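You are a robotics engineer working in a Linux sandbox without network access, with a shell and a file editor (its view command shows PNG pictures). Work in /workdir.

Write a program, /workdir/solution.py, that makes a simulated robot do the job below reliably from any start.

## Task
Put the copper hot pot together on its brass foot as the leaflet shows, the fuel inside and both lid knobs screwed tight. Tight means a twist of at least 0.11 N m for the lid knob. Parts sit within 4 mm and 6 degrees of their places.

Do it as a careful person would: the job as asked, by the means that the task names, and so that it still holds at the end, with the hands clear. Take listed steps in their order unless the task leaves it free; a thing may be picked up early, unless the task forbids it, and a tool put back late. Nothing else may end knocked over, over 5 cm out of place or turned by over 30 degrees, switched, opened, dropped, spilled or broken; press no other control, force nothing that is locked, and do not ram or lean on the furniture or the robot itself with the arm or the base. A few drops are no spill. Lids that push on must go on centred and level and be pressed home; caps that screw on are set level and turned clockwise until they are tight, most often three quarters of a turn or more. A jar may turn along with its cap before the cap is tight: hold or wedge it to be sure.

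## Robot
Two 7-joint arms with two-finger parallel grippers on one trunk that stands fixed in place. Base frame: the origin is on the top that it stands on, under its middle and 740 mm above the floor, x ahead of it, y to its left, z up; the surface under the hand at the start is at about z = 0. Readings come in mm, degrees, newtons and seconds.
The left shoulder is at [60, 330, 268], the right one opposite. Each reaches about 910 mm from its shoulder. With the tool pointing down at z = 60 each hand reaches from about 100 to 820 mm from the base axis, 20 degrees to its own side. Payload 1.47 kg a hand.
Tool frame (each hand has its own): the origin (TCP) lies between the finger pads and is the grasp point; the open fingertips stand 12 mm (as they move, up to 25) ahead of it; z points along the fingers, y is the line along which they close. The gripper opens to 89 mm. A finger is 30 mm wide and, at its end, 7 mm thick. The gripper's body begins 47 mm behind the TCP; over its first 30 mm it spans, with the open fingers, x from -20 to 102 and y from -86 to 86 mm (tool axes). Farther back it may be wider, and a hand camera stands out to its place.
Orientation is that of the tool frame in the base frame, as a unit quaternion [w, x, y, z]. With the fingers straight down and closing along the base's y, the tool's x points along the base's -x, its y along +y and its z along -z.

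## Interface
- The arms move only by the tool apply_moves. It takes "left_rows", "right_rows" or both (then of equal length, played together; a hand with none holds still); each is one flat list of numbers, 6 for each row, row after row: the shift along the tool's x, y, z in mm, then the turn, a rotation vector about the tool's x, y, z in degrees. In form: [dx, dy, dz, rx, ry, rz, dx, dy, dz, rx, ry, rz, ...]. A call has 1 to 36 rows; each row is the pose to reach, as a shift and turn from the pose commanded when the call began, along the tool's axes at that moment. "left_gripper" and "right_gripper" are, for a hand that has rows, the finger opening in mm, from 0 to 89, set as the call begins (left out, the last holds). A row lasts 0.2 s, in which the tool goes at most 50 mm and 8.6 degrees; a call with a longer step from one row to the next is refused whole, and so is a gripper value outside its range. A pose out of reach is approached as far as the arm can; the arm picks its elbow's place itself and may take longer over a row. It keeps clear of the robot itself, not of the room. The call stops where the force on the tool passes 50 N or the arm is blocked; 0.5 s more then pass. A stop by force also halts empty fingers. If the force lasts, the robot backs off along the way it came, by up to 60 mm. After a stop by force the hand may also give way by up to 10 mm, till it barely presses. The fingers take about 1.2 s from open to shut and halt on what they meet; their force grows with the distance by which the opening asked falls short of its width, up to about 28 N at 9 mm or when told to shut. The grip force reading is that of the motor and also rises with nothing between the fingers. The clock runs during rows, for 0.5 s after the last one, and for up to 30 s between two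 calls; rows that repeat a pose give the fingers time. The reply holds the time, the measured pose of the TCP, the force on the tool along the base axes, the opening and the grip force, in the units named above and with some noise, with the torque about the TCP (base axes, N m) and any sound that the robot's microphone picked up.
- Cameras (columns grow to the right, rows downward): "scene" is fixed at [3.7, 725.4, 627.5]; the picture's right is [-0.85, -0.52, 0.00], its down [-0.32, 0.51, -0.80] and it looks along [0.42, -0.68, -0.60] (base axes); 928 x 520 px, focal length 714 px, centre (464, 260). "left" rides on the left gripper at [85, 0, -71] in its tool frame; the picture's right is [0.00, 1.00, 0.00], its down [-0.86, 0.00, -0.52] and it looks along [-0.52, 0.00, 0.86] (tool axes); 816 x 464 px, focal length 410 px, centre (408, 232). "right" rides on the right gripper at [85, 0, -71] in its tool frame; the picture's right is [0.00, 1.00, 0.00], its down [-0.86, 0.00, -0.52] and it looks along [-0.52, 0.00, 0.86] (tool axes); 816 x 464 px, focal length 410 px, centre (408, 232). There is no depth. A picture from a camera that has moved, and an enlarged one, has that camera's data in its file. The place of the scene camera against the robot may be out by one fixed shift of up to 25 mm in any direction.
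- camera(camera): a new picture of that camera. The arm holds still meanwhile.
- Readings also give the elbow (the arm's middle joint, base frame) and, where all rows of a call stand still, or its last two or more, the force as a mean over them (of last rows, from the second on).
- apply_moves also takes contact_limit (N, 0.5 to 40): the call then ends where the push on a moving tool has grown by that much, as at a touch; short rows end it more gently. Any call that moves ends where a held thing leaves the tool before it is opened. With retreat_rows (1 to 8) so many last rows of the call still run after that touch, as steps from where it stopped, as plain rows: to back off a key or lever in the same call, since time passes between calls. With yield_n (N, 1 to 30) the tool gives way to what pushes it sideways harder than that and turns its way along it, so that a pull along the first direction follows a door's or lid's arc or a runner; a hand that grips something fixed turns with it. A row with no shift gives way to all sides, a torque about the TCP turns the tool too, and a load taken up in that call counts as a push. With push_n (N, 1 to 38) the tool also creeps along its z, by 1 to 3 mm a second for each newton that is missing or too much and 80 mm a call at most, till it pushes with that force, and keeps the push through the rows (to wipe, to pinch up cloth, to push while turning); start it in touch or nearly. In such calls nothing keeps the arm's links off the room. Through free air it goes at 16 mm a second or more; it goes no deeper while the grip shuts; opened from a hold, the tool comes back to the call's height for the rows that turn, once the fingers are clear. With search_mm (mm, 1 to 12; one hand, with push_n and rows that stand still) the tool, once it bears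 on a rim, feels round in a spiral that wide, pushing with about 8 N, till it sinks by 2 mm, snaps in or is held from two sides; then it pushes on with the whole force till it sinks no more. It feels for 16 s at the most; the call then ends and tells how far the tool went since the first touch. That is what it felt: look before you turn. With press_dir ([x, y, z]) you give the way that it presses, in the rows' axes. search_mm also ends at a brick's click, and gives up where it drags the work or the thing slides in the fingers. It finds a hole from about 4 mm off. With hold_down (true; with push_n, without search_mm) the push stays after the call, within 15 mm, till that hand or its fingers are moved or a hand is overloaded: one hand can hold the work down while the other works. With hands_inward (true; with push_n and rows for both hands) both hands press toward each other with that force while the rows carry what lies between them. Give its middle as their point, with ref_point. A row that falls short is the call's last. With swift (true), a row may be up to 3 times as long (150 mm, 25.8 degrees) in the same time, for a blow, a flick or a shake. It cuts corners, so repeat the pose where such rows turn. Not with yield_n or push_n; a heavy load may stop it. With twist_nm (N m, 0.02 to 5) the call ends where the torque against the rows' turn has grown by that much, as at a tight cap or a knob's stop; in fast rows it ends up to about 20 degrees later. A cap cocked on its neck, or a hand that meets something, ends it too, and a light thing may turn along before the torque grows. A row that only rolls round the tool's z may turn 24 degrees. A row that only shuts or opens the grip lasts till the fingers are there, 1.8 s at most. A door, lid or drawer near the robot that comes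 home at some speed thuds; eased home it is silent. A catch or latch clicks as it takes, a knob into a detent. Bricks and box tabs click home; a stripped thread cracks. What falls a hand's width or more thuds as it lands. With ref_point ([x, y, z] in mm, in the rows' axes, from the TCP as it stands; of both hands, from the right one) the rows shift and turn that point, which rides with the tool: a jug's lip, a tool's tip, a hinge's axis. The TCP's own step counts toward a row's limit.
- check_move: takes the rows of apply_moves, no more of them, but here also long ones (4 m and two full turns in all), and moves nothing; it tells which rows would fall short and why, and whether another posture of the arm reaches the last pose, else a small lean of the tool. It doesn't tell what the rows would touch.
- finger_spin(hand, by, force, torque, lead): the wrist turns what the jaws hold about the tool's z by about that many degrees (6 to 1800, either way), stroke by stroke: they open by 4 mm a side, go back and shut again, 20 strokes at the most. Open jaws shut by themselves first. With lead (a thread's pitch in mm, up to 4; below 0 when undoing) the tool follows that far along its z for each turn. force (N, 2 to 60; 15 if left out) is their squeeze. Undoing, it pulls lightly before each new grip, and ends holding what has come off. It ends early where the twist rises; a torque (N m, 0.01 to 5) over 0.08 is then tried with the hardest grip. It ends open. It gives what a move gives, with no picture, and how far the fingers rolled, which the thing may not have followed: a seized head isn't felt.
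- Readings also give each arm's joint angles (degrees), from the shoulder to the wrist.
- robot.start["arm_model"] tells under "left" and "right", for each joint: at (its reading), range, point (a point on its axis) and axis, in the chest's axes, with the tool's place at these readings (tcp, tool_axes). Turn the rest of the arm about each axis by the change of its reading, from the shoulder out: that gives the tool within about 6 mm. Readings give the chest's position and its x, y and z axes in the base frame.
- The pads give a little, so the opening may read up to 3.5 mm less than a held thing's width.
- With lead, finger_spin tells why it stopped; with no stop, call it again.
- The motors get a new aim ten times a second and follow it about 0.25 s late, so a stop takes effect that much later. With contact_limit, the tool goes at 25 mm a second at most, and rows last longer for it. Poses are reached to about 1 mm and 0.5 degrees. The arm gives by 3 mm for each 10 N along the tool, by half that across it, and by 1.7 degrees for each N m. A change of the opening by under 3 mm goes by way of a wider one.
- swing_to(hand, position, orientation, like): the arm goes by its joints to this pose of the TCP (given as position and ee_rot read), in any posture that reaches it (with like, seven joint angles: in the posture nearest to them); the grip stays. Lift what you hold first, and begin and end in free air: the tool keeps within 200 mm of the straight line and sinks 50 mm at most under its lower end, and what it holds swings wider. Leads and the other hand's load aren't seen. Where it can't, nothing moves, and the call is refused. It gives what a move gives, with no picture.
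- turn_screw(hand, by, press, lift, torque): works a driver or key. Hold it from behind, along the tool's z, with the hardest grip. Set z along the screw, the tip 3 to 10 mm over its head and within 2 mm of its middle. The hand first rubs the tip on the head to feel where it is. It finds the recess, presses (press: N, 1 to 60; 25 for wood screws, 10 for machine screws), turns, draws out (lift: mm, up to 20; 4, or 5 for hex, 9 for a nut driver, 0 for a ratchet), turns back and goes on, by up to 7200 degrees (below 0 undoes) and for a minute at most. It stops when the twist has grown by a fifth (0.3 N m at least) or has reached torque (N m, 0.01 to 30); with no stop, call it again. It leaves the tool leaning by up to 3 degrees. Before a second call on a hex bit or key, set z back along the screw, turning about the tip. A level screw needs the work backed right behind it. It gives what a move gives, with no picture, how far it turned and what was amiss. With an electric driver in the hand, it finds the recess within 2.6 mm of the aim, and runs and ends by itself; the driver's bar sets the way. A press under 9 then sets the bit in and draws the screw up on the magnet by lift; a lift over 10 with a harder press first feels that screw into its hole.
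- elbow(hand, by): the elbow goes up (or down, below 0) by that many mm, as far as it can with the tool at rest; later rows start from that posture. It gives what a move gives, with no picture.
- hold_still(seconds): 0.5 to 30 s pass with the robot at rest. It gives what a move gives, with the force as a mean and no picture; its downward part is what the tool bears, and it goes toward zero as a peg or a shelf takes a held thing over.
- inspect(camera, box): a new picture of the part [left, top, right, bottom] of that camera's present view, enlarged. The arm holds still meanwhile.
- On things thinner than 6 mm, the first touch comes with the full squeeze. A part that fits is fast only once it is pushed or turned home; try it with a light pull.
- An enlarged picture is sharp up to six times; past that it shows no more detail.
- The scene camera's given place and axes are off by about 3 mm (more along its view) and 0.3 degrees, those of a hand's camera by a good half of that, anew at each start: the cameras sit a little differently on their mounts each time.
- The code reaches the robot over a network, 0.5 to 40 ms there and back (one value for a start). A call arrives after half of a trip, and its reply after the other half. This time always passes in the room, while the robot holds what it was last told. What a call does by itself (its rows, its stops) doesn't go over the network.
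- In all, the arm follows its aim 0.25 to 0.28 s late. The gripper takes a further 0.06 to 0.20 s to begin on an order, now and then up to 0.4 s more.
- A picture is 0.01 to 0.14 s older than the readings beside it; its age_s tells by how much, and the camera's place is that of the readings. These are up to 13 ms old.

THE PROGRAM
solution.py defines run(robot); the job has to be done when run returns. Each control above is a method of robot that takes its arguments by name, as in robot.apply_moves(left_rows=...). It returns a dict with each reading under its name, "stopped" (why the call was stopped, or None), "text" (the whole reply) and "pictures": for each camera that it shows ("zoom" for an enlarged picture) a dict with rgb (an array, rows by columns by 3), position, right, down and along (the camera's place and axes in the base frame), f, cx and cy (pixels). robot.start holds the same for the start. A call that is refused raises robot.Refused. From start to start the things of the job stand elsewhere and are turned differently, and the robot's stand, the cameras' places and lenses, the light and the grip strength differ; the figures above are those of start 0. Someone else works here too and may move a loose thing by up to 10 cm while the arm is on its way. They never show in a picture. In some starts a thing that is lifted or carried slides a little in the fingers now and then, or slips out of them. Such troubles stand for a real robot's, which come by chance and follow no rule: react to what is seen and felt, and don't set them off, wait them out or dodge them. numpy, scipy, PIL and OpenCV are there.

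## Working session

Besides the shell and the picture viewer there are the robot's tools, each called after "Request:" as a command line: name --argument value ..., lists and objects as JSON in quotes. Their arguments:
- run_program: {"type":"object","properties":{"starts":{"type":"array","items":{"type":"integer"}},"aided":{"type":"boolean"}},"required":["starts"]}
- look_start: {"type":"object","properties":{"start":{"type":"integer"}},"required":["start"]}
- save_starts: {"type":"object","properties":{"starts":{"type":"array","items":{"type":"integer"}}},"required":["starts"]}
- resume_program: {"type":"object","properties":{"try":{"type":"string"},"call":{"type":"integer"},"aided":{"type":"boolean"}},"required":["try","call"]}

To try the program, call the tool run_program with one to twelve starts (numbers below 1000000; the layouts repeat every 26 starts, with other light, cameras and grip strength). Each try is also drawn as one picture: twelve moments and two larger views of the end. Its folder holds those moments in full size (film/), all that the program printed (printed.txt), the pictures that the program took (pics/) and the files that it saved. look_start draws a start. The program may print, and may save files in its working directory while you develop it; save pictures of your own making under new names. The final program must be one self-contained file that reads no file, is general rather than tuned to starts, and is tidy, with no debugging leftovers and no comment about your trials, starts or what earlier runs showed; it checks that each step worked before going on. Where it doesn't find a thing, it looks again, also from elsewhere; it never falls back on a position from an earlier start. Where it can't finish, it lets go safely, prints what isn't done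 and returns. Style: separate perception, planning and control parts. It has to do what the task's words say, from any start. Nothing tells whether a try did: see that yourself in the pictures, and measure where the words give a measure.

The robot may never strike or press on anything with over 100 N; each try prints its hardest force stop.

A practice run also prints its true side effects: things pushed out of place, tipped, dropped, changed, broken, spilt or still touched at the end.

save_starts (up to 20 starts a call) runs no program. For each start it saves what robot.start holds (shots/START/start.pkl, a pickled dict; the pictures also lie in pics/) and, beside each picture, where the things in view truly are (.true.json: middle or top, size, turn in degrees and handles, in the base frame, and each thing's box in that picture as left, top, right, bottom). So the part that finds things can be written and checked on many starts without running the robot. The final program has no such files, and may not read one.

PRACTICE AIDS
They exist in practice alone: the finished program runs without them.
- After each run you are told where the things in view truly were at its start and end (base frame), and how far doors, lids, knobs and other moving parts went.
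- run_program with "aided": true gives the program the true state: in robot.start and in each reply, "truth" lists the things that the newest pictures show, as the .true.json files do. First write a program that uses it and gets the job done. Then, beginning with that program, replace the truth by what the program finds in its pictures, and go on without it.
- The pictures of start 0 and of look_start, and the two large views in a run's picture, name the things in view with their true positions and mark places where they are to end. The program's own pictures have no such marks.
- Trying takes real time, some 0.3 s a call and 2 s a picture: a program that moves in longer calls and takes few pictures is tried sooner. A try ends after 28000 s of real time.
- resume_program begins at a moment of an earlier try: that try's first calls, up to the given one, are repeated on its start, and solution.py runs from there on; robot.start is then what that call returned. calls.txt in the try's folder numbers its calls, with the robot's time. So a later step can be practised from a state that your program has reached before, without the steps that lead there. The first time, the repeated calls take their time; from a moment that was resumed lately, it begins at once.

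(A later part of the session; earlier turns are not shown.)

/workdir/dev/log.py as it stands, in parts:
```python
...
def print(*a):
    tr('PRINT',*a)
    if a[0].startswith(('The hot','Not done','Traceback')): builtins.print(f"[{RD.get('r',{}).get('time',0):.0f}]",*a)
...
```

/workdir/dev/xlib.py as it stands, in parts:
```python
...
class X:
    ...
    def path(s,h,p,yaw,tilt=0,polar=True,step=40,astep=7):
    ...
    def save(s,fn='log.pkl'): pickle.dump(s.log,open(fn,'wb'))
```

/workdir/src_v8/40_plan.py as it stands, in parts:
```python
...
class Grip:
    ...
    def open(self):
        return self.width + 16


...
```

Request:
run_program --starts '[4028,4029,5016,5017,5020,5021,5028,5035,5038,5041,5042,5043]'

```text
start 4028: the program ran to its end; ended at 550 s after 462 calls; force stops 0; side effects: none; picture: runs/042_start4028/film.png
truly, at the start (base frame, mm): brass foot middle [255.0, 384.0, 7.0], turned -95.0 degrees; fuel cup middle [401.0, 377.0, 11.0], turned 14.0 degrees; fuel tablet middle [407.0, 453.0, 9.0], turned -63.0 degrees; vented stand middle [373.0, 545.0, 29.0], turned 86.0 degrees; copper bowl middle [175.0, 610.0, 38.0], turned -37.0 degrees; copper chimney middle [448.0, 167.0, 35.0], turned 167.0 degrees; ring lid middle [176.0, 177.0, 16.0], turned -85.0 degrees; brass damper middle [424.0, 264.0, 16.0], turned -107.0 degrees; lid knob middle [327.0, 109.0, 13.0], turned -23.0 degrees; lid knob middle [473.0, 102.0, 13.0], turned -16.0 degrees; slotted divider middle [346.0, -86.0, 37.0], turned 0.0 degrees; slotted divider middle [346.0, -121.0, 37.0], turned 0.0 degrees; slotted divider middle [346.0, -156.0, 37.0], turned 0.0 degrees; copper pot leaflet middle [630.0, 370.0, 133.0], turned -90.0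 degrees; divider rack middle [346.0, -139.0, 14.0], turned -90.0 degrees; slotted divider middle [346.0, -191.0, 37.0], turned 0.0 degrees
truly, at the end (base frame, mm): brass foot middle [255.0, 384.0, 7.0], turned -95.0 degrees; vented stand middle [255.0, 384.0, 35.0], turned 70.0 degrees; copper bowl middle [254.0, 384.0, 94.0], turned -76.0 degrees; copper chimney middle [254.0, 385.0, 153.0], turned -150.0 degrees; ring lid middle [256.0, 385.0, 122.0], turned -76.0 degrees; brass damper middle [255.0, 384.0, 196.0], turned -77.0 degrees; lid knob middle [240.0, 448.0, 128.0], turned -130.0 degrees; lid knob middle [271.0, 322.0, 128.0], turned 13.0 degrees; bitter melon ring middle [229.0, 808.0, 13.0], turned 107.0 degrees; bitter melon ring middle [302.0, 808.0, 13.0], turned 124.0 degrees; bitter melon ring middle [375.0, 808.0, 13.0], turned 141.0 degrees; food tray middle [266.0, 845.0, 6.0], turned -90.0 degrees; square pot middle [346.0, -375.0, 32.0], turned -90.0 degrees
The fuel cup is fitted.
The fuel tablet is fitted.
The vented stand is fitted.
The copper bowl is fitted.
The copper chimney is fitted.
The ring lid is fitted.
The knob is tight at 0.19 N m.
The lid knob is fitted.
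The knob is tight at 0.20 N m.
The lid knob is fitted.
The brass damper is fitted.
The hot pot is together.

start 4029: the program ran to its end; ended at 609 s after 509 calls; force stops 0; side effects: none; picture: runs/042_start4029/film.png
truly, at the start (base frame, mm): brass foot middle [272.0, 177.0, 7.0], turned -101.0 degrees; fuel cup middle [444.0, 272.0, 11.0], turned -4.0 degrees; fuel tablet middle [431.0, 196.0, 9.0], turned 96.0 degrees; vented stand middle [398.0, 392.0, 29.0], turned 102.0 degrees; copper bowl middle [233.0, 431.0, 38.0], turned -1.0 degrees; copper chimney middle [463.0, 42.0, 35.0], turned 81.0 degrees; ring lid middle [238.0, -38.0, 16.0], turned -30.0 degrees; brass damper middle [400.0, -158.0, 16.0], turned -32.0 degrees; lid knob middle [406.0, 121.0, 13.0], turned -119.0 degrees; lid knob middle [439.0, -22.0, 13.0], turned -61.0 degrees; bitter melon ring middle [375.0, 608.0, 13.0], turned 141.0 degrees; bitter melon ring middle [302.0, 608.0, 13.0], turned 124.0 degrees; copper pot leaflet middle [637.0, 223.0, 133.0], turned -90.0 degrees; pierced corn round middle [375.0, 682.0, 17.0], turned 141.0 degrees; pierced corn round middle [302.0, 682.0, 17.0], turned 124.0 degrees; food tray middle [266.0, 645.0, 6.0], turned -90.0 degrees
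truly, at the end (base frame, mm): brass foot middle [273.0, 177.0, 7.0], turned -101.0 degrees; vented stand middle [272.0, 178.0, 35.0], turned 53.0 degrees; copper bowl middle [271.0, 178.0, 94.0], turned -126.0 degrees; copper chimney middle [272.0, 178.0, 153.0], turned 76.0 degrees; ring lid middle [273.0, 177.0, 122.0], turned 55.0 degrees; brass damper middle [273.0, 177.0, 196.0], turned -17.0 degrees; lid knob middle [310.0, 230.0, 128.0], turned 21.0 degrees; lid knob middle [235.0, 124.0, 128.0], turned -68.0 degrees; bitter melon ring middle [229.0, 608.0, 13.0], turned 107.0 degrees; pierced corn round middle [229.0, 682.0, 17.0], turned 107.0 degrees; bitter melon ring middle [302.0, 608.0, 13.0], turned 124.0 degrees; pierced corn round middle [156.0, 682.0, 17.0], turned 90.0 degrees; pierced corn round middle [302.0, 682.0, 17.0], turned 124.0 degrees; food tray middle [266.0, 645.0, 6.0], turned -90.0 degrees; square pot middle [346.0, -575.0, 32.0], turned -90.0 degrees; bitter melon ring middle [375.0, 608.0, 13.0], turned 141.0 degrees
The fuel cup is fitted.
The fuel tablet is fitted.
The vented stand is fitted.
The copper bowl is fitted.
The copper chimney is fitted.
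The ring lid is fitted.
The knob is tight at 0.18 N m.
The lid knob is fitted.
The knob is tight at 0.27 N m.
The lid knob is fitted.
The brass damper is fitted.
The hot pot is together.

start 5016: the program ran to its end; ended at 667 s after 567 calls; force stops 0; side effects: none; picture: runs/042_start5016/film.png
truly, at the start (base frame, mm): brass foot middle [255.0, 384.0, 7.0], turned -95.0 degrees; fuel cup middle [401.0, 377.0, 11.0], turned 14.0 degrees; fuel tablet middle [407.0, 453.0, 9.0], turned -63.0 degrees; vented stand middle [373.0, 544.0, 29.0], turned 86.0 degrees; copper bowl middle [175.0, 610.0, 38.0], turned -38.0 degrees; copper chimney middle [448.0, 167.0, 35.0], turned 167.0 degrees; ring lid middle [176.0, 177.0, 16.0], turned -85.0 degrees; brass damper middle [425.0, 264.0, 16.0], turned -107.0 degrees; lid knob middle [327.0, 108.0, 13.0], turned -23.0 degrees; lid knob middle [473.0, 101.0, 13.0], turned -16.0 degrees; slotted divider middle [346.0, -86.0, 37.0], turned 0.0 degrees; slotted divider middle [346.0, -122.0, 37.0], turned 0.0 degrees; slotted divider middle [346.0, -156.0, 37.0], turned 0.0 degrees; divider rack middle [346.0, -139.0, 14.0], turned -90.0 degrees; slotted divider middle [346.0, -192.0, 37.0], turned 0.0 degrees; copper pot leaflet middle [630.0, 370.0, 133.0], turned -90.0 degrees
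truly, at the end (base frame, mm): brass foot middle [256.0, 384.0, 7.0], turned -95.0 degrees; vented stand middle [255.0, 385.0, 35.0], turned 70.0 degrees; copper bowl middle [254.0, 385.0, 94.0], turned -77.0 degrees; copper chimney middle [254.0, 386.0, 153.0], turned -150.0 degrees; ring lid middle [255.0, 386.0, 122.0], turned -77.0 degrees; brass damper middle [255.0, 385.0, 196.0], turned -77.0 degrees; lid knob middle [240.0, 449.0, 128.0], turned -116.0 degrees; lid knob middle [269.0, 323.0, 128.0], turned -3.0 degrees; bitter melon ring middle [229.0, 808.0, 13.0], turned 107.0 degrees; bitter melon ring middle [157.0, 808.0, 13.0], turned 90.0 degrees; bitter melon ring middle [303.0, 808.0, 13.0], turned 124.0 degrees; bitter melon ring middle [375.0, 808.0, 13.0], turned 141.0 degrees; food tray middle [266.0, 845.0, 6.0], turned -90.0 degrees; pierced corn round middle [229.0, 882.0, 17.0], turned 107.0 degrees; square pot middle [346.0, -375.0, 32.0], turned -90.0 degrees; pierced corn round middle [157.0, 882.0, 17.0], turned 90.0 degrees
Setback: stopped in row 3 (left hand): the held thing left the tool.
Setback: stopped in row 3 (left hand): the held thing left the tool.
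The fuel cup is fitted.
The fuel tablet is fitted.
The vented stand is fitted.
The copper bowl is fitted.
The copper chimney is fitted.
The ring lid is fitted.
The knob is tight at 0.17 N m.
The lid knob is fitted.
Setback: stopped in row 10 (left hand): the held thing left the tool.
Moving the lid knob to a free place; it is tilted by 90 degrees.
The knob is tight at 0.19 N m.
The lid knob is fitted.
The brass damper is fitted.
The hot pot is together.

start 5017: the program ran to its end; ended at 603 s after 509 calls; force stops 0; side effects: none; picture: runs/042_start5017/film.png
truly, at the start (base frame, mm): brass foot middle [272.0, 177.0, 7.0], turned -101.0 degrees; fuel cup middle [444.0, 272.0, 11.0], turned -4.0 degrees; fuel tablet middle [431.0, 196.0, 9.0], turned 96.0 degrees; vented stand middle [398.0, 392.0, 29.0], turned 102.0 degrees; copper bowl middle [233.0, 431.0, 38.0], turned -1.0 degrees; copper chimney middle [463.0, 42.0, 35.0], turned 81.0 degrees; ring lid middle [238.0, -38.0, 16.0], turned -30.0 degrees; brass damper middle [400.0, -158.0, 16.0], turned -32.0 degrees; lid knob middle [406.0, 121.0, 13.0], turned -119.0 degrees; lid knob middle [439.0, -22.0, 13.0], turned -61.0 degrees; bitter melon ring middle [375.0, 608.0, 13.0], turned 141.0 degrees; pierced corn round middle [375.0, 682.0, 17.0], turned 141.0 degrees; food tray middle [266.0, 645.0, 6.0], turned -90.0 degrees; copper pot leaflet middle [637.0, 223.0, 133.0], turned -90.0 degrees; skewer leaflet middle [609.0, 755.0, 133.0], turned -90.0 degrees
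truly, at the end (base frame, mm): brass foot middle [273.0, 176.0, 7.0], turned -101.0 degrees; fuel cup middle [273.0, 177.0, 17.0], turned -35.0 degrees; vented stand middle [273.0, 177.0, 35.0], turned 59.0 degrees; copper bowl middle [274.0, 177.0, 94.0], turned -120.0 degrees; copper chimney middle [274.0, 177.0, 153.0], turned 81.0 degrees; ring lid middle [273.0, 176.0, 122.0], turned 58.0 degrees; brass damper middle [275.0, 177.0, 196.0], turned -17.0 degrees; lid knob middle [307.0, 231.0, 128.0], turned 32.0 degrees; lid knob middle [239.0, 121.0, 128.0], turned -61.0 degrees; food tray middle [266.0, 645.0, 6.0], turned -90.0 degrees; square pot middle [346.0, -575.0, 32.0], turned -90.0 degrees; bitter melon ring middle [375.0, 608.0, 13.0], turned 141.0 degrees; pierced corn round middle [375.0, 682.0, 17.0], turned 141.0 degrees; slotted divider middle [346.0, -391.0, 37.0], turned 0.0 degrees; slotted divider middle [346.0, -356.0, 37.0], turned 0.0 degrees; slotted divider middle [346.0, -321.0, 37.0], turned 0.0 degrees
The fuel cup is fitted.
The fuel tablet is fitted.
The vented stand is fitted.
Setback: the copper bowl is no longer under the hand.
The copper bowl is not where it was.
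The copper bowl is fitted.
The copper chimney is fitted.
The ring lid is fitted.
The knob is tight at 0.18 N m.
The lid knob is fitted.
The knob is tight at 0.18 N m.
The lid knob is fitted.
The brass damper is fitted.
The hot pot is together.

start 5020: the program ran to its end; ended at 588 s after 480 calls; force stops 0; side effects: none; picture: runs/042_start5020/film.png
truly, at the start (base frame, mm): brass foot middle [222.0, 370.0, 7.0], turned -99.0 degrees; fuel cup middle [406.0, 488.0, 11.0], turned 89.0 degrees; fuel tablet middle [396.0, 355.0, 9.0], turned -126.0 degrees; vented stand middle [403.0, 587.0, 29.0], turned 81.0 degrees; copper bowl middle [221.0, 584.0, 38.0], turned -155.0 degrees; copper chimney middle [422.0, 273.0, 35.0], turned 111.0 degrees; ring lid middle [180.0, 165.0, 16.0], turned 90.0 degrees; brass damper middle [307.0, 122.0, 16.0], turned -167.0 degrees; lid knob middle [370.0, 24.0, 13.0], turned 65.0 degrees; lid knob middle [310.0, 214.0, 13.0], turned 13.0 degrees; slotted divider middle [296.0, -86.0, 37.0], turned 0.0 degrees; slotted divider middle [296.0, -122.0, 37.0], turned 0.0 degrees; copper pot leaflet middle [577.0, 363.0, 133.0], turned -91.0 degrees; slotted divider middle [296.0, -156.0, 37.0], turned 0.0 degrees; divider rack middle [296.0, -139.0, 14.0], turned -90.0 degrees; slotted divider middle [296.0, -192.0, 37.0], turned 0.0 degrees
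truly, at the end (base frame, mm): brass foot middle [223.0, 370.0, 7.0], turned -99.0 degrees; vented stand middle [222.0, 370.0, 35.0], turned 63.0 degrees; copper bowl middle [223.0, 370.0, 94.0], turned 102.0 degrees; copper chimney middle [223.0, 370.0, 153.0], turned 154.0 degrees; ring lid middle [222.0, 371.0, 122.0], turned 100.0 degrees; brass damper middle [223.0, 371.0, 196.0], turned -107.0 degrees; lid knob middle [211.0, 435.0, 128.0], turned -80.0 degrees; lid knob middle [233.0, 307.0, 128.0], turned -70.0 degrees; bitter melon ring middle [253.0, 808.0, 13.0], turned 124.0 degrees; bitter melon ring middle [325.0, 808.0, 13.0], turned 141.0 degrees; square pot middle [296.0, -375.0, 32.0], turned -90.0 degrees; food tray middle [216.0, 845.0, 6.0], turned -90.0 degrees; pierced corn round middle [325.0, 882.0, 17.0], turned 141.0 degrees
Setback: the arm fell short.
The fuel cup is fitted.
The fuel tablet is fitted.
The vented stand is fitted.
The copper bowl is fitted.
The copper chimney is fitted.
The ring lid is fitted.
The knob is tight at 0.20 N m.
The lid knob is fitted.
The knob is tight at 0.18 N m.
The lid knob is fitted.
The brass damper is fitted.
The hot pot is together.

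start 5021: the program ran to its end; ended at 1353 s after 1006 calls; force stops 0; side effects: none; picture: runs/042_start5021/film.png
truly, at the start (base frame, mm): brass foot middle [221.0, 383.0, 7.0], turned -93.0 degrees; fuel cup middle [379.0, 562.0, 11.0], turned 75.0 degrees; fuel tablet middle [253.0, 548.0, 9.0], turned -2.0 degrees; vented stand middle [408.0, 670.0, 29.0], turned 82.0 degrees; copper bowl middle [101.0, 591.0, 38.0], turned 121.0 degrees; copper chimney middle [340.0, 235.0, 35.0], turned -26.0 degrees; ring lid middle [201.0, 90.0, 16.0], turned -180.0 degrees; brass damper middle [441.0, 216.0, 16.0], turned -79.0 degrees; lid knob middle [376.0, 435.0, 13.0], turned -94.0 degrees; lid knob middle [358.0, 115.0, 13.0], turned -82.0 degrees; slotted divider middle [296.0, -36.0, 37.0], turned 0.0 degrees; slotted divider middle [296.0, -72.0, 37.0], turned 0.0 degrees; slotted divider middle [296.0, -106.0, 37.0], turned 0.0 degrees; bitter melon ring middle [107.0, 858.0, 13.0], turned 90.0 degrees; slotted divider middle [296.0, -142.0, 37.0], turned 0.0 degrees; divider rack middle [296.0, -89.0, 14.0], turned -90.0 degrees
truly, at the end (base frame, mm): brass foot middle [220.0, 382.0, 7.0], turned -93.0 degrees; fuel cup middle [221.0, 382.0, 17.0], turned 120.0 degrees; vented stand middle [222.0, 383.0, 35.0], turned -161.0 degrees; copper bowl middle [223.0, 383.0, 94.0], turned 100.0 degrees; copper chimney middle [222.0, 383.0, 153.0], turned 6.0 degrees; ring lid middle [223.0, 383.0, 122.0], turned -80.0 degrees; brass damper middle [221.0, 383.0, 196.0], turned -48.0 degrees; lid knob middle [234.0, 319.0, 128.0], turned 151.0 degrees; lid knob middle [212.0, 447.0, 128.0], turned -42.0 degrees; square pot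 middle [296.0, -325.0, 32.0], turned -90.0 degrees
The fuel cup is fitted.
The fuel tablet is fitted.
The vented stand is fitted.
Setback: stopped in row 1 (left hand): the held thing left the tool.
The copper bowl is fitted.
The copper chimney is fitted.
The ring lid is fitted.
Setback: stopped in row 9 (left hand): the held thing left the tool.
Moving the lid knob to a free place; it is tilted by 91 degrees.
Setback: stopped in row 25 (left hand): the held thing left the tool.
Moving the lid knob to a free place; it is tilted by 91 degrees.
Setback: the fingers did not get round the lid knob.
Moving the lid knob to a free place; it is tilted by 90 degrees.
Setback: the fingers did not get round the lid knob.
Moving the lid knob to a free place; it is tilted by 91 degrees.
Setback: the fingers did not get round the lid knob.
Moving the lid knob to a free place; it is tilted by 90 degrees.
Setback: the fingers did not get round the lid knob.
Moving the lid knob to a free place; it is tilted by 91 degrees.
Setback: the fingers did not get round the lid knob.
Moving the lid knob to a free place; it is tilted by 91 degrees.
Setback: the fingers did not get round the lid knob.
Moving the lid knob to a free place; it is tilted by 90 degrees.
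Setback: the fingers did not get round the lid knob.
Moving the lid knob to a free place; it is tilted by 91 degrees.
Moving the lid knob to a free place; it is tilted by 91 degrees.
Moving the lid knob to a free place; it is tilted by 91 degrees.
Setback: the ring lid has left its seat.
Moving the ring lid to a free place; it is tilted by 1 degrees.
Setback: the copper chimney has left its seat.
Moving the copper chimney to a free place; it is tilted by 0 degrees.
Setback: the copper bowl has left its seat.
Moving the copper bowl to a free place; it is tilted by 0 degrees.
The copper bowl is fitted.
The copper chimney is fitted.
The ring lid is fitted.
The knob is tight at 0.20 N m.
The lid knob is fitted.
The knob is tight at 0.19 N m.
The lid knob is fitted.
The brass damper is fitted.
The hot pot is together.

start 5028: the program ran to its end; ended at 676 s after 531 calls; force stops 0; side effects: none; picture: runs/042_start5028/film.png
truly, at the start (base frame, mm): brass foot middle [140.0, -4.0, 7.0], turned -96.0 degrees; fuel cup middle [447.0, 176.0, 11.0], turned 82.0 degrees; fuel tablet middle [439.0, 89.0, 9.0], turned -61.0 degrees; vented stand middle [451.0, 323.0, 29.0], turned -10.0 degrees; copper bowl middle [262.0, 218.0, 38.0], turned 47.0 degrees; copper chimney middle [416.0, 6.0, 35.0], turned -141.0 degrees; ring lid middle [238.0, -210.0, 16.0], turned 82.0 degrees; brass damper middle [516.0, -292.0, 16.0], turned 61.0 degrees; lid knob middle [391.0, -233.0, 13.0], turned -152.0 degrees; lid knob middle [453.0, -111.0, 13.0], turned -170.0 degrees; slotted divider middle [346.0, -386.0, 37.0], turned 0.0 degrees; slotted divider middle [346.0, -421.0, 37.0], turned 0.0 degrees; slotted divider middle [346.0, -456.0, 37.0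], turned 0.0 degrees; divider rack middle [346.0, -439.0, 14.0], turned -90.0 degrees; slotted divider middle [346.0, -491.0, 37.0], turned 0.0 degrees; copper pot leaflet middle [630.0, 70.0, 133.0], turned -90.0 degrees
truly, at the end (base frame, mm): brass foot middle [140.0, -4.0, 7.0], turned -96.0 degrees; fuel cup middle [140.0, -6.0, 17.0], turned 67.0 degrees; fuel tablet middle [138.0, -6.0, 19.0], turned -73.0 degrees; vented stand middle [140.0, -3.0, 35.0], turned -89.0 degrees; copper bowl middle [141.0, -4.0, 94.0], turned -76.0 degrees; copper chimney middle [141.0, -5.0, 153.0], turned -28.0 degrees; ring lid middle [140.0, -5.0, 122.0], turned 105.0 degrees; brass damper middle [140.0, -5.0, 196.0], turned 140.0 degrees; lid knob middle [156.0, -68.0, 128.0], turned 85.0 degrees; slotted divider middle [346.0, -491.0, 37.0], turned 0.0 degrees; square pot middle [346.0, -675.0, 32.0], turned -90.0 degrees; slotted divider middle [346.0, -456.0, 37.0], turned 0.0 degrees; slotted divider middle [346.0, -421.0, 37.0], turned 0.0 degrees; divider rack middle [346.0, -439.0, 14.0], turned -90.0 degrees; slotted divider middle [346.0, -386.0, 37.0], turned 0.0 degrees
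The fuel cup is fitted.
The fuel tablet is fitted.
The vented stand is fitted.
The copper bowl is fitted.
The copper chimney is not where it was.
Setback: stopped in row 9 (left hand): the held thing left the tool.
Moving the copper chimney to a free place; it is tilted by 94 degrees.
The copper chimney is fitted.
The ring lid is fitted.
The knob is tight at 0.20 N m.
The lid knob is fitted.
The knob is tight at 0.19 N m.
The lid knob is fitted.
The brass damper is fitted.
The hot pot is together.

start 5035: the program ran to its end; ended at 620 s after 534 calls; force stops 0; side effects: none; picture: runs/042_start5035/film.png
truly, at the start (base frame, mm): brass foot middle [287.0, 362.0, 7.0], turned -85.0 degrees; fuel cup middle [365.0, 229.0, 11.0], turned 173.0 degrees; fuel tablet middle [425.0, 501.0, 9.0], turned 173.0 degrees; vented stand middle [316.0, 605.0, 29.0], turned -127.0 degrees; copper bowl middle [138.0, 562.0, 38.0], turned -176.0 degrees; copper chimney middle [475.0, 310.0, 35.0], turned 91.0 degrees; ring lid middle [189.0, 159.0, 16.0], turned 89.0 degrees; brass damper middle [342.0, 104.0, 16.0], turned 13.0 degrees; lid knob middle [324.0, 24.0, 13.0], turned 134.0 degrees; lid knob middle [391.0, 42.0, 13.0], turned 151.0 degrees; slotted divider middle [346.0, -86.0, 37.0], turned 0.0 degrees; copper pot leaflet middle [627.0, 368.0, 133.0], turned -92.0 degrees; slotted divider middle [346.0, -121.0, 37.0], turned 0.0 degrees; slotted divider middle [346.0, -156.0, 37.0], turned 0.0 degrees; divider rack middle [346.0, -139.0, 14.0], turned -90.0 degrees; slotted divider middle [346.0, -191.0, 37.0], turned 0.0 degrees
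truly, at the end (base frame, mm): brass foot middle [287.0, 362.0, 7.0], turned -85.0 degrees; fuel cup middle [288.0, 362.0, 17.0], turned -157.0 degrees; vented stand middle [288.0, 362.0, 35.0], turned -161.0 degrees; copper bowl middle [287.0, 363.0, 94.0], turned 104.0 degrees; copper chimney middle [287.0, 363.0, 153.0], turned 105.0 degrees; ring lid middle [287.0, 362.0, 122.0], turned 102.0 degrees; brass damper middle [287.0, 363.0, 196.0], turned 59.0 degrees; lid knob middle [301.0, 299.0, 128.0], turned -124.0 degrees; lid knob middle [273.0, 426.0, 128.0], turned 44.0 degrees; bitter melon ring middle [229.0, 808.0, 13.0], turned 107.0 degrees; bitter melon ring middle [156.0, 808.0, 13.0], turned 90.0 degrees; bitter melon ring middle [302.0, 808.0, 13.0], turned 124.0 degrees; bitter melon ring middle [375.0, 808.0, 13.0], turned 141.0 degrees; food tray middle [266.0, 845.0, 6.0], turned -90.0 degrees; square pot middle [346.0, -375.0, 32.0], turned -90.0 degrees; pierced corn round middle [302.0, 882.0, 17.0], turned 124.0 degrees
Setback: the arm fell short.
The fuel cup is fitted.
The fuel tablet is fitted.
Setback: stopped in row 9 (left hand): the held thing left the tool.
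The vented stand is not where it was.
The vented stand is fitted.
The copper bowl is fitted.
The copper chimney is fitted.
The ring lid is fitted.
The knob is tight at 0.20 N m.
The lid knob is fitted.
The knob is tight at 0.21 N m.
The lid knob is fitted.
Setback: stopped in row 7 (left hand): the held thing left the tool.
The brass damper is fitted.
The hot pot is together.

start 5038: the program ran to its end; ended at 619 s after 538 calls; force stops 0; side effects: none; picture: runs/042_start5038/film.png
truly, at the start (base frame, mm): brass foot middle [248.0, 420.0, 7.0], turned -90.0 degrees; fuel cup middle [432.0, 509.0, 11.0], turned 102.0 degrees; fuel tablet middle [407.0, 434.0, 9.0], turned -10.0 degrees; vented stand middle [357.0, 641.0, 29.0], turned 94.0 degrees; copper bowl middle [51.0, 571.0, 38.0], turned -172.0 degrees; copper chimney middle [427.0, 339.0, 35.0], turned 84.0 degrees; ring lid middle [246.0, 144.0, 16.0], turned -162.0 degrees; brass damper middle [453.0, 126.0, 16.0], turned -100.0 degrees; lid knob middle [263.0, 576.0, 13.0], turned 92.0 degrees; lid knob middle [106.0, 426.0, 13.0], turned 38.0 degrees; slotted divider middle [296.0, -36.0, 37.0], turned 0.0 degrees; slotted divider middle [296.0, -72.0, 37.0], turned 0.0 degrees; slotted divider middle [296.0, -106.0, 37.0], turned 0.0 degrees; divider rack middle [296.0, -89.0, 14.0], turned -90.0 degrees; slotted divider middle [296.0, -142.0, 37.0], turned 0.0 degrees; bitter melon ring middle [107.0, 858.0, 13.0], turned 90.0 degrees
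truly, at the end (base frame, mm): brass foot middle [248.0, 420.0, 7.0], turned -90.0 degrees; fuel cup middle [248.0, 420.0, 17.0], turned 27.0 degrees; vented stand middle [249.0, 420.0, 35.0], turned 93.0 degrees; copper bowl middle [250.0, 419.0, 94.0], turned 120.0 degrees; copper chimney middle [250.0, 419.0, 153.0], turned 113.0 degrees; ring lid middle [249.0, 421.0, 122.0], turned -59.0 degrees; brass damper middle [249.0, 420.0, 196.0], turned -39.0 degrees; lid knob middle [215.0, 476.0, 128.0], turned -138.0 degrees; lid knob middle [282.0, 365.0, 128.0], turned -55.0 degrees; square pot middle [296.0, -325.0, 32.0], turned -90.0 degrees
Setback: the arm fell short.
The fuel cup is fitted.
The fuel tablet is fitted.
The vented stand is fitted.
The copper bowl is fitted.
The copper chimney is fitted.
The ring lid is fitted.
The knob is tight at 0.19 N m.
The lid knob is fitted.
Moving the lid knob to a free place; it is tilted by 0 degrees.
The knob is tight at 0.19 N m.
The lid knob is fitted.
The brass damper is fitted.
The hot pot is together.

start 5041: the program ran to its end; ended at 616 s after 520 calls; force stops 0; side effects: none; picture: runs/042_start5041/film.png
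truly, at the start (base frame, mm): brass foot middle [191.0, 78.0, 7.0], turned -61.0 degrees; fuel cup middle [368.0, 121.0, 11.0], turned 140.0 degrees; fuel tablet middle [453.0, 51.0, 9.0], turned 86.0 degrees; vented stand middle [521.0, 332.0, 29.0], turned -107.0 degrees; copper bowl middle [256.0, 304.0, 38.0], turned -69.0 degrees; copper chimney middle [376.0, 23.0, 35.0], turned 57.0 degrees; ring lid middle [260.0, -167.0, 16.0], turned -79.0 degrees; brass damper middle [408.0, -60.0, 16.0], turned -107.0 degrees; lid knob middle [478.0, -199.0, 13.0], turned 153.0 degrees; lid knob middle [336.0, -307.0, 13.0], turned -176.0 degrees; copper pot leaflet middle [627.0, -4.0, 133.0], turned -88.0 degrees; bitter melon ring middle [375.0, 508.0, 13.0], turned 141.0 degrees; bitter melon ring middle [302.0, 508.0, 13.0], turned 124.0 degrees; slotted divider middle [346.0, -386.0, 37.0], turned 0.0 degrees; bitter melon ring middle [229.0, 508.0, 13.0], turned 107.0 degrees; pierced corn round middle [375.0, 582.0, 17.0], turned 141.0 degrees
truly, at the end (base frame, mm): fuel cup middle [191.0, 77.0, 17.0], turned 155.0 degrees; fuel tablet middle [190.0, 77.0, 19.0], turned 117.0 degrees; copper bowl middle [192.0, 75.0, 94.0], turned 176.0 degrees; copper chimney middle [193.0, 76.0, 153.0], turned 41.0 degrees; ring lid middle [192.0, 76.0, 122.0], turned -3.0 degrees; brass damper middle [192.0, 76.0, 196.0], turned -78.0 degrees; lid knob middle [257.0, 73.0, 128.0], turned 120.0 degrees; pierced corn round middle [229.0, 582.0, 17.0], turned 107.0 degrees; pierced corn round middle [156.0, 582.0, 17.0], turned 90.0 degrees; pierced corn round middle [302.0, 582.0, 17.0], turned 124.0 degrees; pierced lotus slice middle [208.0, 695.0, 12.0], turned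 141.0 degrees; bitter melon ring middle [229.0, 508.0, 13.0], turned 107.0 degrees; fish cake tube middle [131.0, 695.0, 17.0], turned 141.0 degrees; food tray middle [266.0, 545.0, 6.0], turned -90.0 degrees; bitter melon ring middle [156.0, 508.0, 13.0], turned 90.0 degrees; bitter melon ring middle [302.0, 508.0, 13.0], turned 124.0 degrees
The fuel cup is fitted.
The fuel tablet is fitted.
The vented stand is fitted.
Setback: the copper bowl is no longer under the hand.
The copper bowl is not where it was.
The copper bowl is fitted.
The copper chimney is fitted.
The ring lid is fitted.
The knob is tight at 0.17 N m.
The lid knob is fitted.
The knob is tight at 0.19 N m.
The lid knob is fitted.
The brass damper is fitted.
The hot pot is together.

start 5042: the program ran to its end; ended at 618 s after 511 calls; force stops 0; side effects: none; picture: runs/042_start5042/film.png
truly, at the start (base frame, mm): brass foot middle [255.0, 384.0, 7.0], turned -95.0 degrees; fuel cup middle [401.0, 377.0, 11.0], turned 14.0 degrees; fuel tablet middle [407.0, 453.0, 9.0], turned -63.0 degrees; vented stand middle [373.0, 544.0, 29.0], turned 86.0 degrees; copper bowl middle [175.0, 610.0, 38.0], turned -38.0 degrees; copper chimney middle [448.0, 167.0, 35.0], turned 167.0 degrees; ring lid middle [176.0, 177.0, 16.0], turned -85.0 degrees; brass damper middle [425.0, 264.0, 16.0], turned -107.0 degrees; lid knob middle [327.0, 108.0, 13.0], turned -23.0 degrees; lid knob middle [473.0, 101.0, 13.0], turned -16.0 degrees; slotted divider middle [346.0, -86.0, 37.0], turned 0.0 degrees; slotted divider middle [346.0, -122.0, 37.0], turned 0.0 degrees; slotted divider middle [346.0, -156.0, 37.0], turned 0.0 degrees; divider rack middle [346.0, -139.0, 14.0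], turned -90.0 degrees; slotted divider middle [346.0, -192.0, 37.0], turned 0.0 degrees; copper pot leaflet middle [630.0, 370.0, 133.0], turned -90.0 degrees
truly, at the end (base frame, mm): brass foot middle [256.0, 384.0, 7.0], turned -95.0 degrees; vented stand middle [255.0, 384.0, 35.0], turned 68.0 degrees; copper bowl middle [254.0, 384.0, 94.0], turned -76.0 degrees; copper chimney middle [255.0, 384.0, 153.0], turned -156.0 degrees; ring lid middle [256.0, 385.0, 122.0], turned -75.0 degrees; brass damper middle [255.0, 385.0, 196.0], turned -77.0 degrees; lid knob middle [239.0, 448.0, 128.0], turned -144.0 degrees; lid knob middle [272.0, 322.0, 128.0], turned -1.0 degrees; bitter melon ring middle [229.0, 808.0, 13.0], turned 107.0 degrees; bitter melon ring middle [157.0, 808.0, 13.0], turned 90.0 degrees; bitter melon ring middle [303.0, 808.0, 13.0], turned 124.0 degrees; bitter melon ring middle [375.0, 808.0, 13.0], turned 141.0 degrees; food tray middle [266.0, 845.0, 6.0], turned -90.0 degrees; square pot middle [346.0, -375.0, 32.0], turned -90.0 degrees; pierced corn round middle [229.0, 882.0, 17.0], turned 107.0 degrees; pierced corn round middle [303.0, 882.0, 17.0], turned 124.0 degrees
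Setback: the arm fell short.
The fuel cup stopped 2.8 mm over its seat.
The fuel cup is fitted.
The fuel tablet is fitted.
The vented stand is fitted.
The copper bowl is fitted.
Setback: the copper chimney is no longer under the hand.
The copper chimney is not where it was.
The copper chimney is fitted.
The ring lid is fitted.
The knob is tight at 0.18 N m.
The lid knob is fitted.
The knob is tight at 0.18 N m.
The lid knob is fitted.
The brass damper is fitted.
The hot pot is together.

start 5043: the program ran to its end; ended at 599 s after 490 calls; force stops 0; side effects: none; picture: runs/042_start5043/film.png
truly, at the start (base frame, mm): brass foot middle [272.0, 177.0, 7.0], turned -101.0 degrees; fuel cup middle [444.0, 272.0, 11.0], turned -4.0 degrees; fuel tablet middle [431.0, 196.0, 9.0], turned 96.0 degrees; vented stand middle [398.0, 392.0, 29.0], turned 102.0 degrees; copper bowl middle [233.0, 431.0, 38.0], turned -1.0 degrees; copper chimney middle [463.0, 42.0, 35.0], turned 81.0 degrees; ring lid middle [238.0, -38.0, 16.0], turned -30.0 degrees; brass damper middle [400.0, -158.0, 16.0], turned -32.0 degrees; lid knob middle [406.0, 121.0, 13.0], turned -119.0 degrees; lid knob middle [439.0, -22.0, 13.0], turned -61.0 degrees; bitter melon ring middle [375.0, 608.0, 13.0], turned 141.0 degrees; bitter melon ring middle [302.0, 608.0, 13.0], turned 124.0 degrees; bitter melon ring middle [229.0, 608.0, 13.0], turned 107.0 degrees; food tray middle [266.0, 645.0, 6.0], turned -90.0 degrees; pierced corn round middle [375.0, 682.0, 17.0], turned 141.0 degrees; pierced corn round middle [302.0, 682.0, 17.0], turned 124.0 degrees
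truly, at the end (base frame, mm): brass foot middle [273.0, 176.0, 7.0], turned -101.0 degrees; fuel cup middle [274.0, 176.0, 17.0], turned -35.0 degrees; vented stand middle [271.0, 177.0, 35.0], turned 56.0 degrees; copper bowl middle [272.0, 178.0, 94.0], turned -123.0 degrees; copper chimney middle [272.0, 178.0, 153.0], turned 78.0 degrees; ring lid middle [272.0, 178.0, 122.0], turned 56.0 degrees; brass damper middle [273.0, 177.0, 196.0], turned -18.0 degrees; lid knob middle [309.0, 231.0, 128.0], turned 21.0 degrees; lid knob middle [235.0, 124.0, 128.0], turned -68.0 degrees; bitter melon ring middle [229.0, 608.0, 13.0], turned 107.0 degrees; pierced corn round middle [229.0, 682.0, 17.0], turned 107.0 degrees; bitter melon ring middle [302.0, 608.0, 13.0], turned 124.0 degrees; pierced corn round middle [302.0, 682.0, 17.0], turned 124.0 degrees; food tray middle [266.0, 645.0, 6.0], turned -90.0 degrees; square pot middle [346.0, -575.0, 32.0], turned -90.0 degrees; bitter melon ring middle [375.0, 608.0, 13.0], turned 141.0 degrees
The fuel cup is fitted.
The fuel tablet is fitted.
The vented stand is fitted.
The copper bowl is fitted.
The copper chimney is fitted.
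The ring lid is fitted.
The knob is tight at 0.18 N m.
The lid knob is fitted.
The knob is tight at 0.19 N m.
The lid knob is fitted.
The brass damper is fitted.
The hot pot is together.
```

View /workdir/runs/042_start5021/film.png

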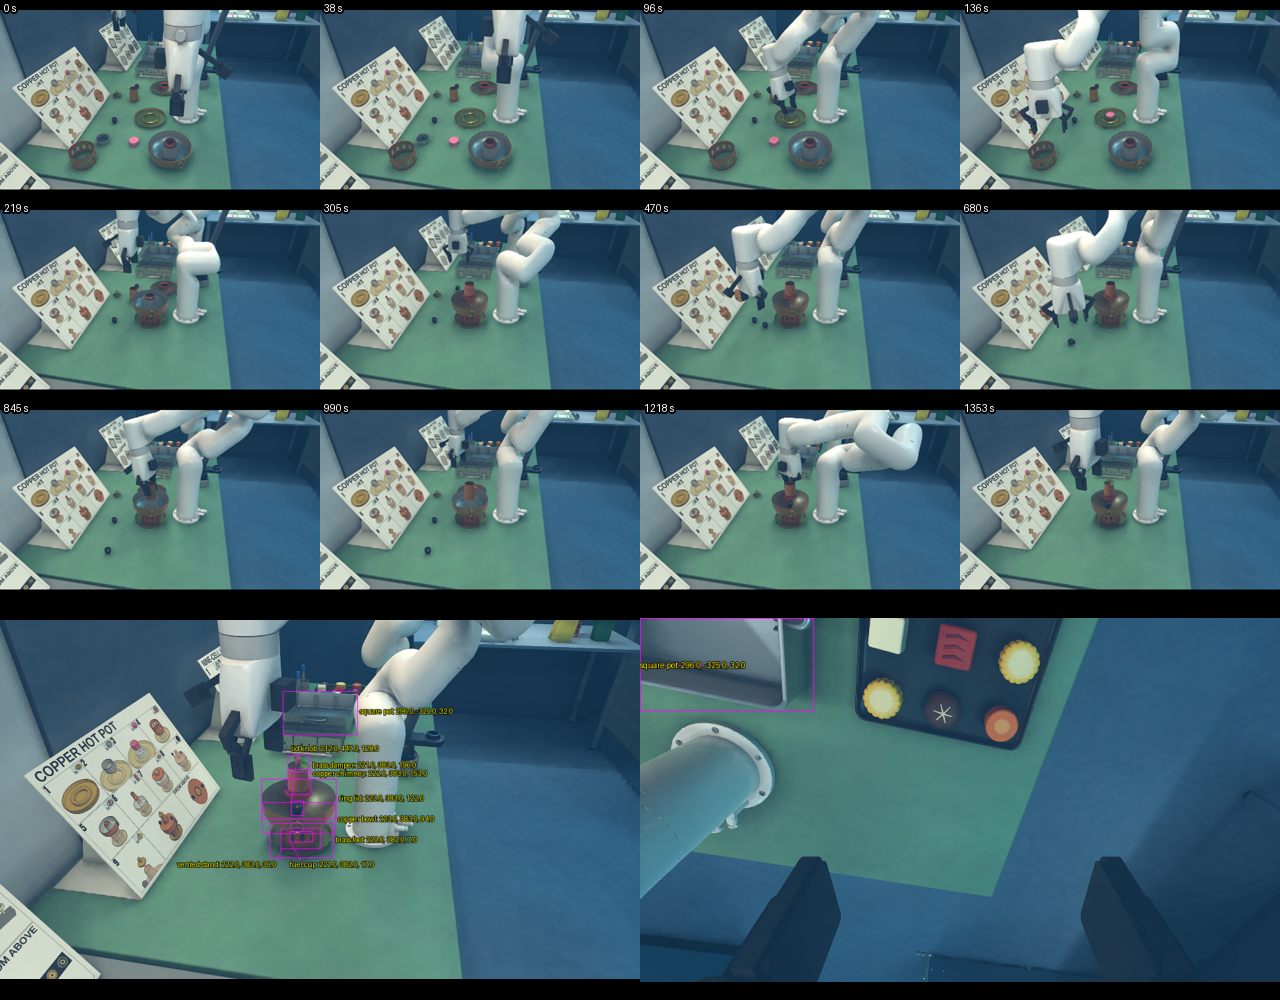

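```bash
cd /workdir; sed -n '330,335p' runs/042_start5021/calls.txt | cut -c1-300; wc -l runs/042_start5021/calls.txt; ls runs/042_start5021/pics/*.png | wc -l; cat runs/042_start5021/pics/$(ls runs/042_start5021/pics | grep json | tail -1)
```

```text
330 365.5 s check_move
331 368.2 s apply_moves
332 368.9 s apply_moves
333 368.9 s inspect
334 369.4 s check_move
335 373.0 s apply_moves
1006 runs/042_start5021/calls.txt
148
{"position": [299.9, 269.2, 245.7], "right": [-0.5998, -0.8001, 0.0002], "down": [-0.6859, 0.5143, 0.5147], "along": [-0.4119, 0.3086, -0.8574], "f": 984.5, "cx": 396.0, "cy": 108.4, "age_s": 0.108}
```

```bash
cd /workdir && cat > v/pm.py <<'E'
import sys,glob,os
from PIL import Image,ImageDraw
run,a,b,out=sys.argv[1],int(sys.argv[2]),int(sys.argv[3]),sys.argv[4]
cols=int(sys.argv[5]) if len(sys.argv)>5 else 6
fs=sorted(glob.glob(f'runs/{run}/pics/*.png'),key=lambda f:int(os.path.basename(f).split('_')[0]))
T=[l.split()[1] for l in open(f'runs/{run}/calls.txt') if l.split()[-1] in('inspect','camera')]
fs=fs[len(fs)-len(T):]
sel=[(f,t) for f,t in zip(fs,T) if a<=float(t)<=b]
w=1500//cols; h=w*464//816
m=Image.new('RGB',(w*cols,h*((len(sel)+cols-1)//cols)))
for i,(f,t) in enumerate(sel):
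    im=Image.open(f).convert('RGB').resize((w,h)).point(lambda v:min(255,int(v*1.6))); ImageDraw.Draw(im).text((3,3),f"{os.path.basename(f).split('_')[0]} t{t}",fill='yellow')
    m.paste(im,(w*(i%cols),h*(i//cols)))
m.save(out); print(len(sel))
E
python3 v/pm.py 042_start5021 395 830 v/m.png 7
```

```text
38
```

View /workdir/v/m.png

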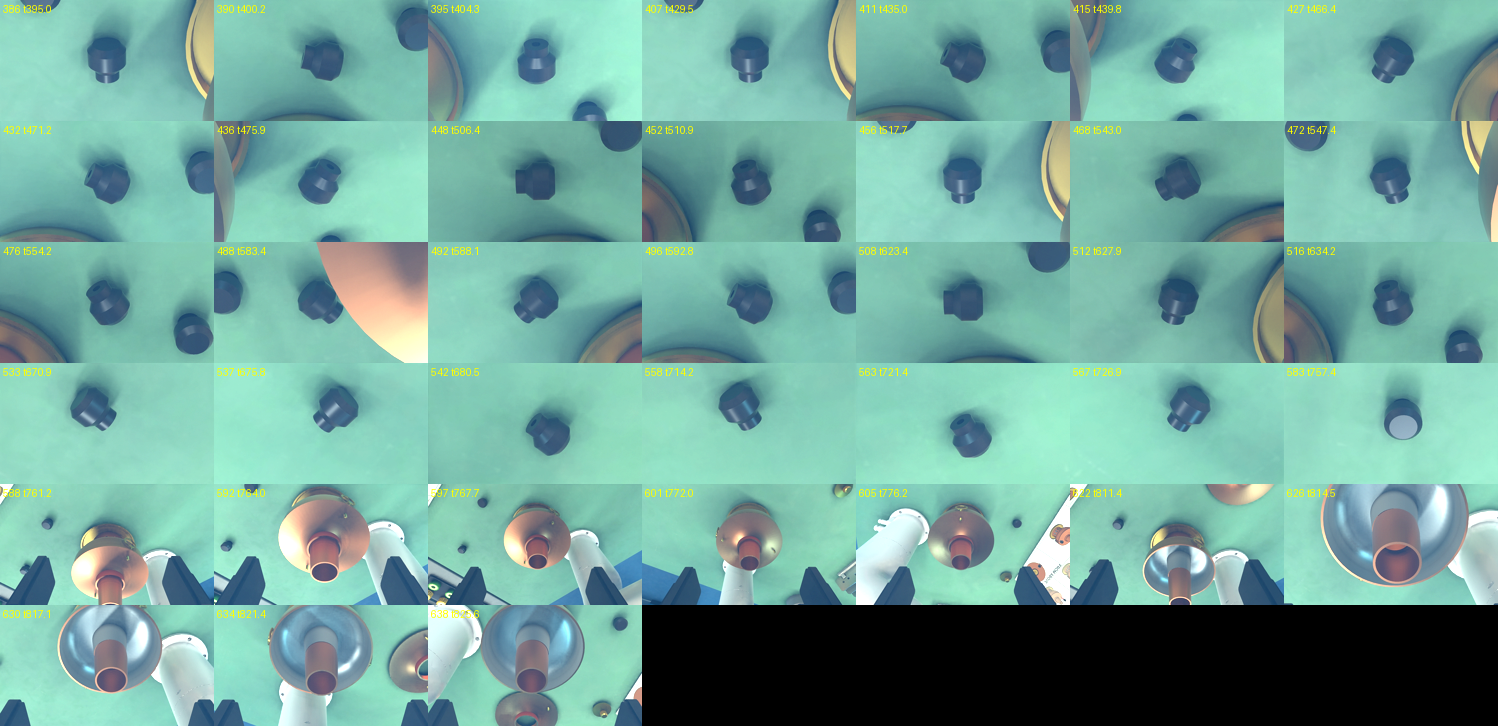

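```bash
cd /workdir && cat dev/lv.py; sed -n 1,60p src/20_fit.py; grep -n "def clearance" -A14 solution.py; awk '$2>=404 && $2<=470' runs/042_start5021/calls.txt | tr '\n' ';'
```

```text
import sys,pickle,glob; sys.path.insert(0,'/workdir')
from solution import *
np.set_printoptions(precision=1,suppress=True,linewidth=200)
def log(run):
    LOG,FITS=pickle.load(open(f'/workdir/runs/{run}/log.pkl','rb'))
    def view(i):
        e=LOG[i]; v=View(dict(rgb=cv2.imdecode(e[1],1),f=e[2],cx=e[3][0],cy=e[3][1]),Pose(),Pose(e[6],e[7]),e[8]); v.camera=Pose(e[4],e[5]); v.who=e[0]; return v
    return view,len(LOG),FITS
def sheet(ims,cols,scale=.5,path='/workdir/v/a.png'):
    ims=[cv2.resize(i,None,fx=scale,fy=scale,interpolation=cv2.INTER_AREA) for i in ims]; ims+= [0*ims[0]]*(-len(ims)%cols)
    cv2.imwrite(path,np.vstack([np.hstack(ims[i:i+cols]) for i in range(0,len(ims),cols)]))
def fake(run,layout):
    class Rb: pass
    rb=Rb(); rb.start=pickle.load(open(f'/workdir/shots/{layout}/start.pkl','rb'))
    job=Assembly(rb); view,n,F=log(run)
    job.survey=lambda *a:[view(i) for i in range(8) if "survey" in view(i).who]
    job.take_stock(); return job,view
# ======================================================================================
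# Perception: pictures, and fitting rims to them
# ======================================================================================

def sample(image, pixels):
    """Bilinear look-up; zero outside the picture."""
    count = pixels.size // 2
    table = np.resize((pixels - 0.5).astype(np.float32), (count // 1024 + 1, 1024, 2))
    values = cv2.remap(image, table, None, cv2.INTER_LINEAR).reshape(-1, *image.shape[2:])
    return values[:count].reshape(pixels.shape[:-1] + image.shape[2:])


def hidden_by_body(points, eye, body):
    """Which sight lines cross the body: each is cut with the cones of its profile."""
    to_body = body.pose.inverse()
    start = to_body(points)
    length = np.linalg.norm(to_body(eye) - start, axis=1, keepdims=True)
    way = (to_body(eye) - start) / length
    r0, z0 = np.array(body.shape.profile, float).T
    r1, z1 = np.roll(r0, -1), np.roll(z0, -1)
    z1 = np.where(z1 == z0, z1 + 0.01, z1)
    slope = (r1 - r0) / (z1 - z0)
    radius, growth = r0 + slope * (start[:, 2:] - z0), slope * way[:, 2:]
    a = (way[:, :2] ** 2).sum(1, keepdims=True) - growth ** 2
    b = (start[:, :2] * way[:, :2]).sum(1, keepdims=True) - radius * growth
    c = (start[:, :2] ** 2).sum(1, keepdims=True) - radius ** 2
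    hidden = np.zeros(len(points), bool)
    with np.errstate(invalid="ignore", divide="ignore"):
        for sign in (1, -1):
            t = (sign * np.sqrt(b * b - a * c) - b) / a
            share = (start[:, 2:] + t * way[:, 2:] - z0) / (z1 - z0)
            hidden |= ((t > 0.8) & (t < length) & (share >= 0) & (share <= 1)).any(1)
    return hidden


def hidden_by_boxes(points, eye, boxes):
    way = (eye - points)[:, None] + 1e-9
    low, high = ((boxes[:, i] - points[:, None]) / way for i in (0, 1))
    enter, leave = np.minimum(low, high).max(2), np.maximum(low, high).min(2)
    return ((enter < leave) & (leave > 0) & (enter < 1)).any(1)


def edge_directions(along_x, along_y, floor):
    """Edges of a colour gradient as doubled-angle vectors, whose length levels off at 1."""
    xx, yy, xy = ((a * b).sum(2) for a, b in ((along_x, along_x), (along_y, along_y), (along_x, along_y)))
    return np.dstack([xx - yy, 2 * xy]) / (xx + yy + floor ** 2)[..., None]


def doubled(normals):
    x, y = normals[..., 0], normals[..., 1]
    return np.stack([x * x - y * y, 2 * x * y], -1)


class View:
    """A hand camera's picture, with the hand as it stood."""

    def __init__(self, picture, mount, tool, opening):
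        self.rgb = picture["rgb"]
        self.focal = picture["f"]
        self.centre = np.array([picture["cx"], picture["cy"]])
307:def clearance(points, bodies):
308-    """Each point's distance from the table or the nearest body."""
309-    return np.min([points[..., 2], *(body.distance(points) for body in bodies)], 0)
310-
311-
312-# ======================================================================================
313-# Perception: pictures, and fitting rims to them
314-# ======================================================================================
315-
316-def sample(image, pixels):
317-    """Bilinear look-up; zero outside the picture."""
318-    count = pixels.size // 2
319-    table = np.resize((pixels - 0.5).astype(np.float32), (count // 1024 + 1, 1024, 2))
320-    values = cv2.remap(image, table, None, cv2.INTER_LINEAR).reshape(-1, *image.shape[2:])
321-    return values[:count].reshape(pixels.shape[:-1] + image.shape[2:])
355 404.2 s apply_moves;356 404.3 s inspect;357 410.1 s check_move;358 416.6 s apply_moves;359 418.1 s apply_moves;360 422.1 s apply_moves;361 422.8 s apply_moves;362 424.6 s apply_moves;363 425.9 s apply_moves;364 426.3 s check_move;365 428.8 s apply_moves;366 429.5 s apply_moves;367 429.5 s inspect;368 429.9 s check_move;369 434.3 s apply_moves;370 435.0 s apply_moves;371 435.0 s inspect;372 435.5 s check_move;373 439.0 s apply_moves;374 439.7 s apply_moves;375 439.8 s inspect;376 445.9 s check_move;377 453.0 s apply_moves;378 454.5 s apply_moves;379 458.7 s apply_moves;380 459.4 s apply_moves;381 461.1 s apply_moves;382 462.4 s apply_moves;383 462.7 s check_move;384 465.7 s apply_moves;385 466.4 s apply_moves;386 466.4 s inspect;387 466.9 s check_move;
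```

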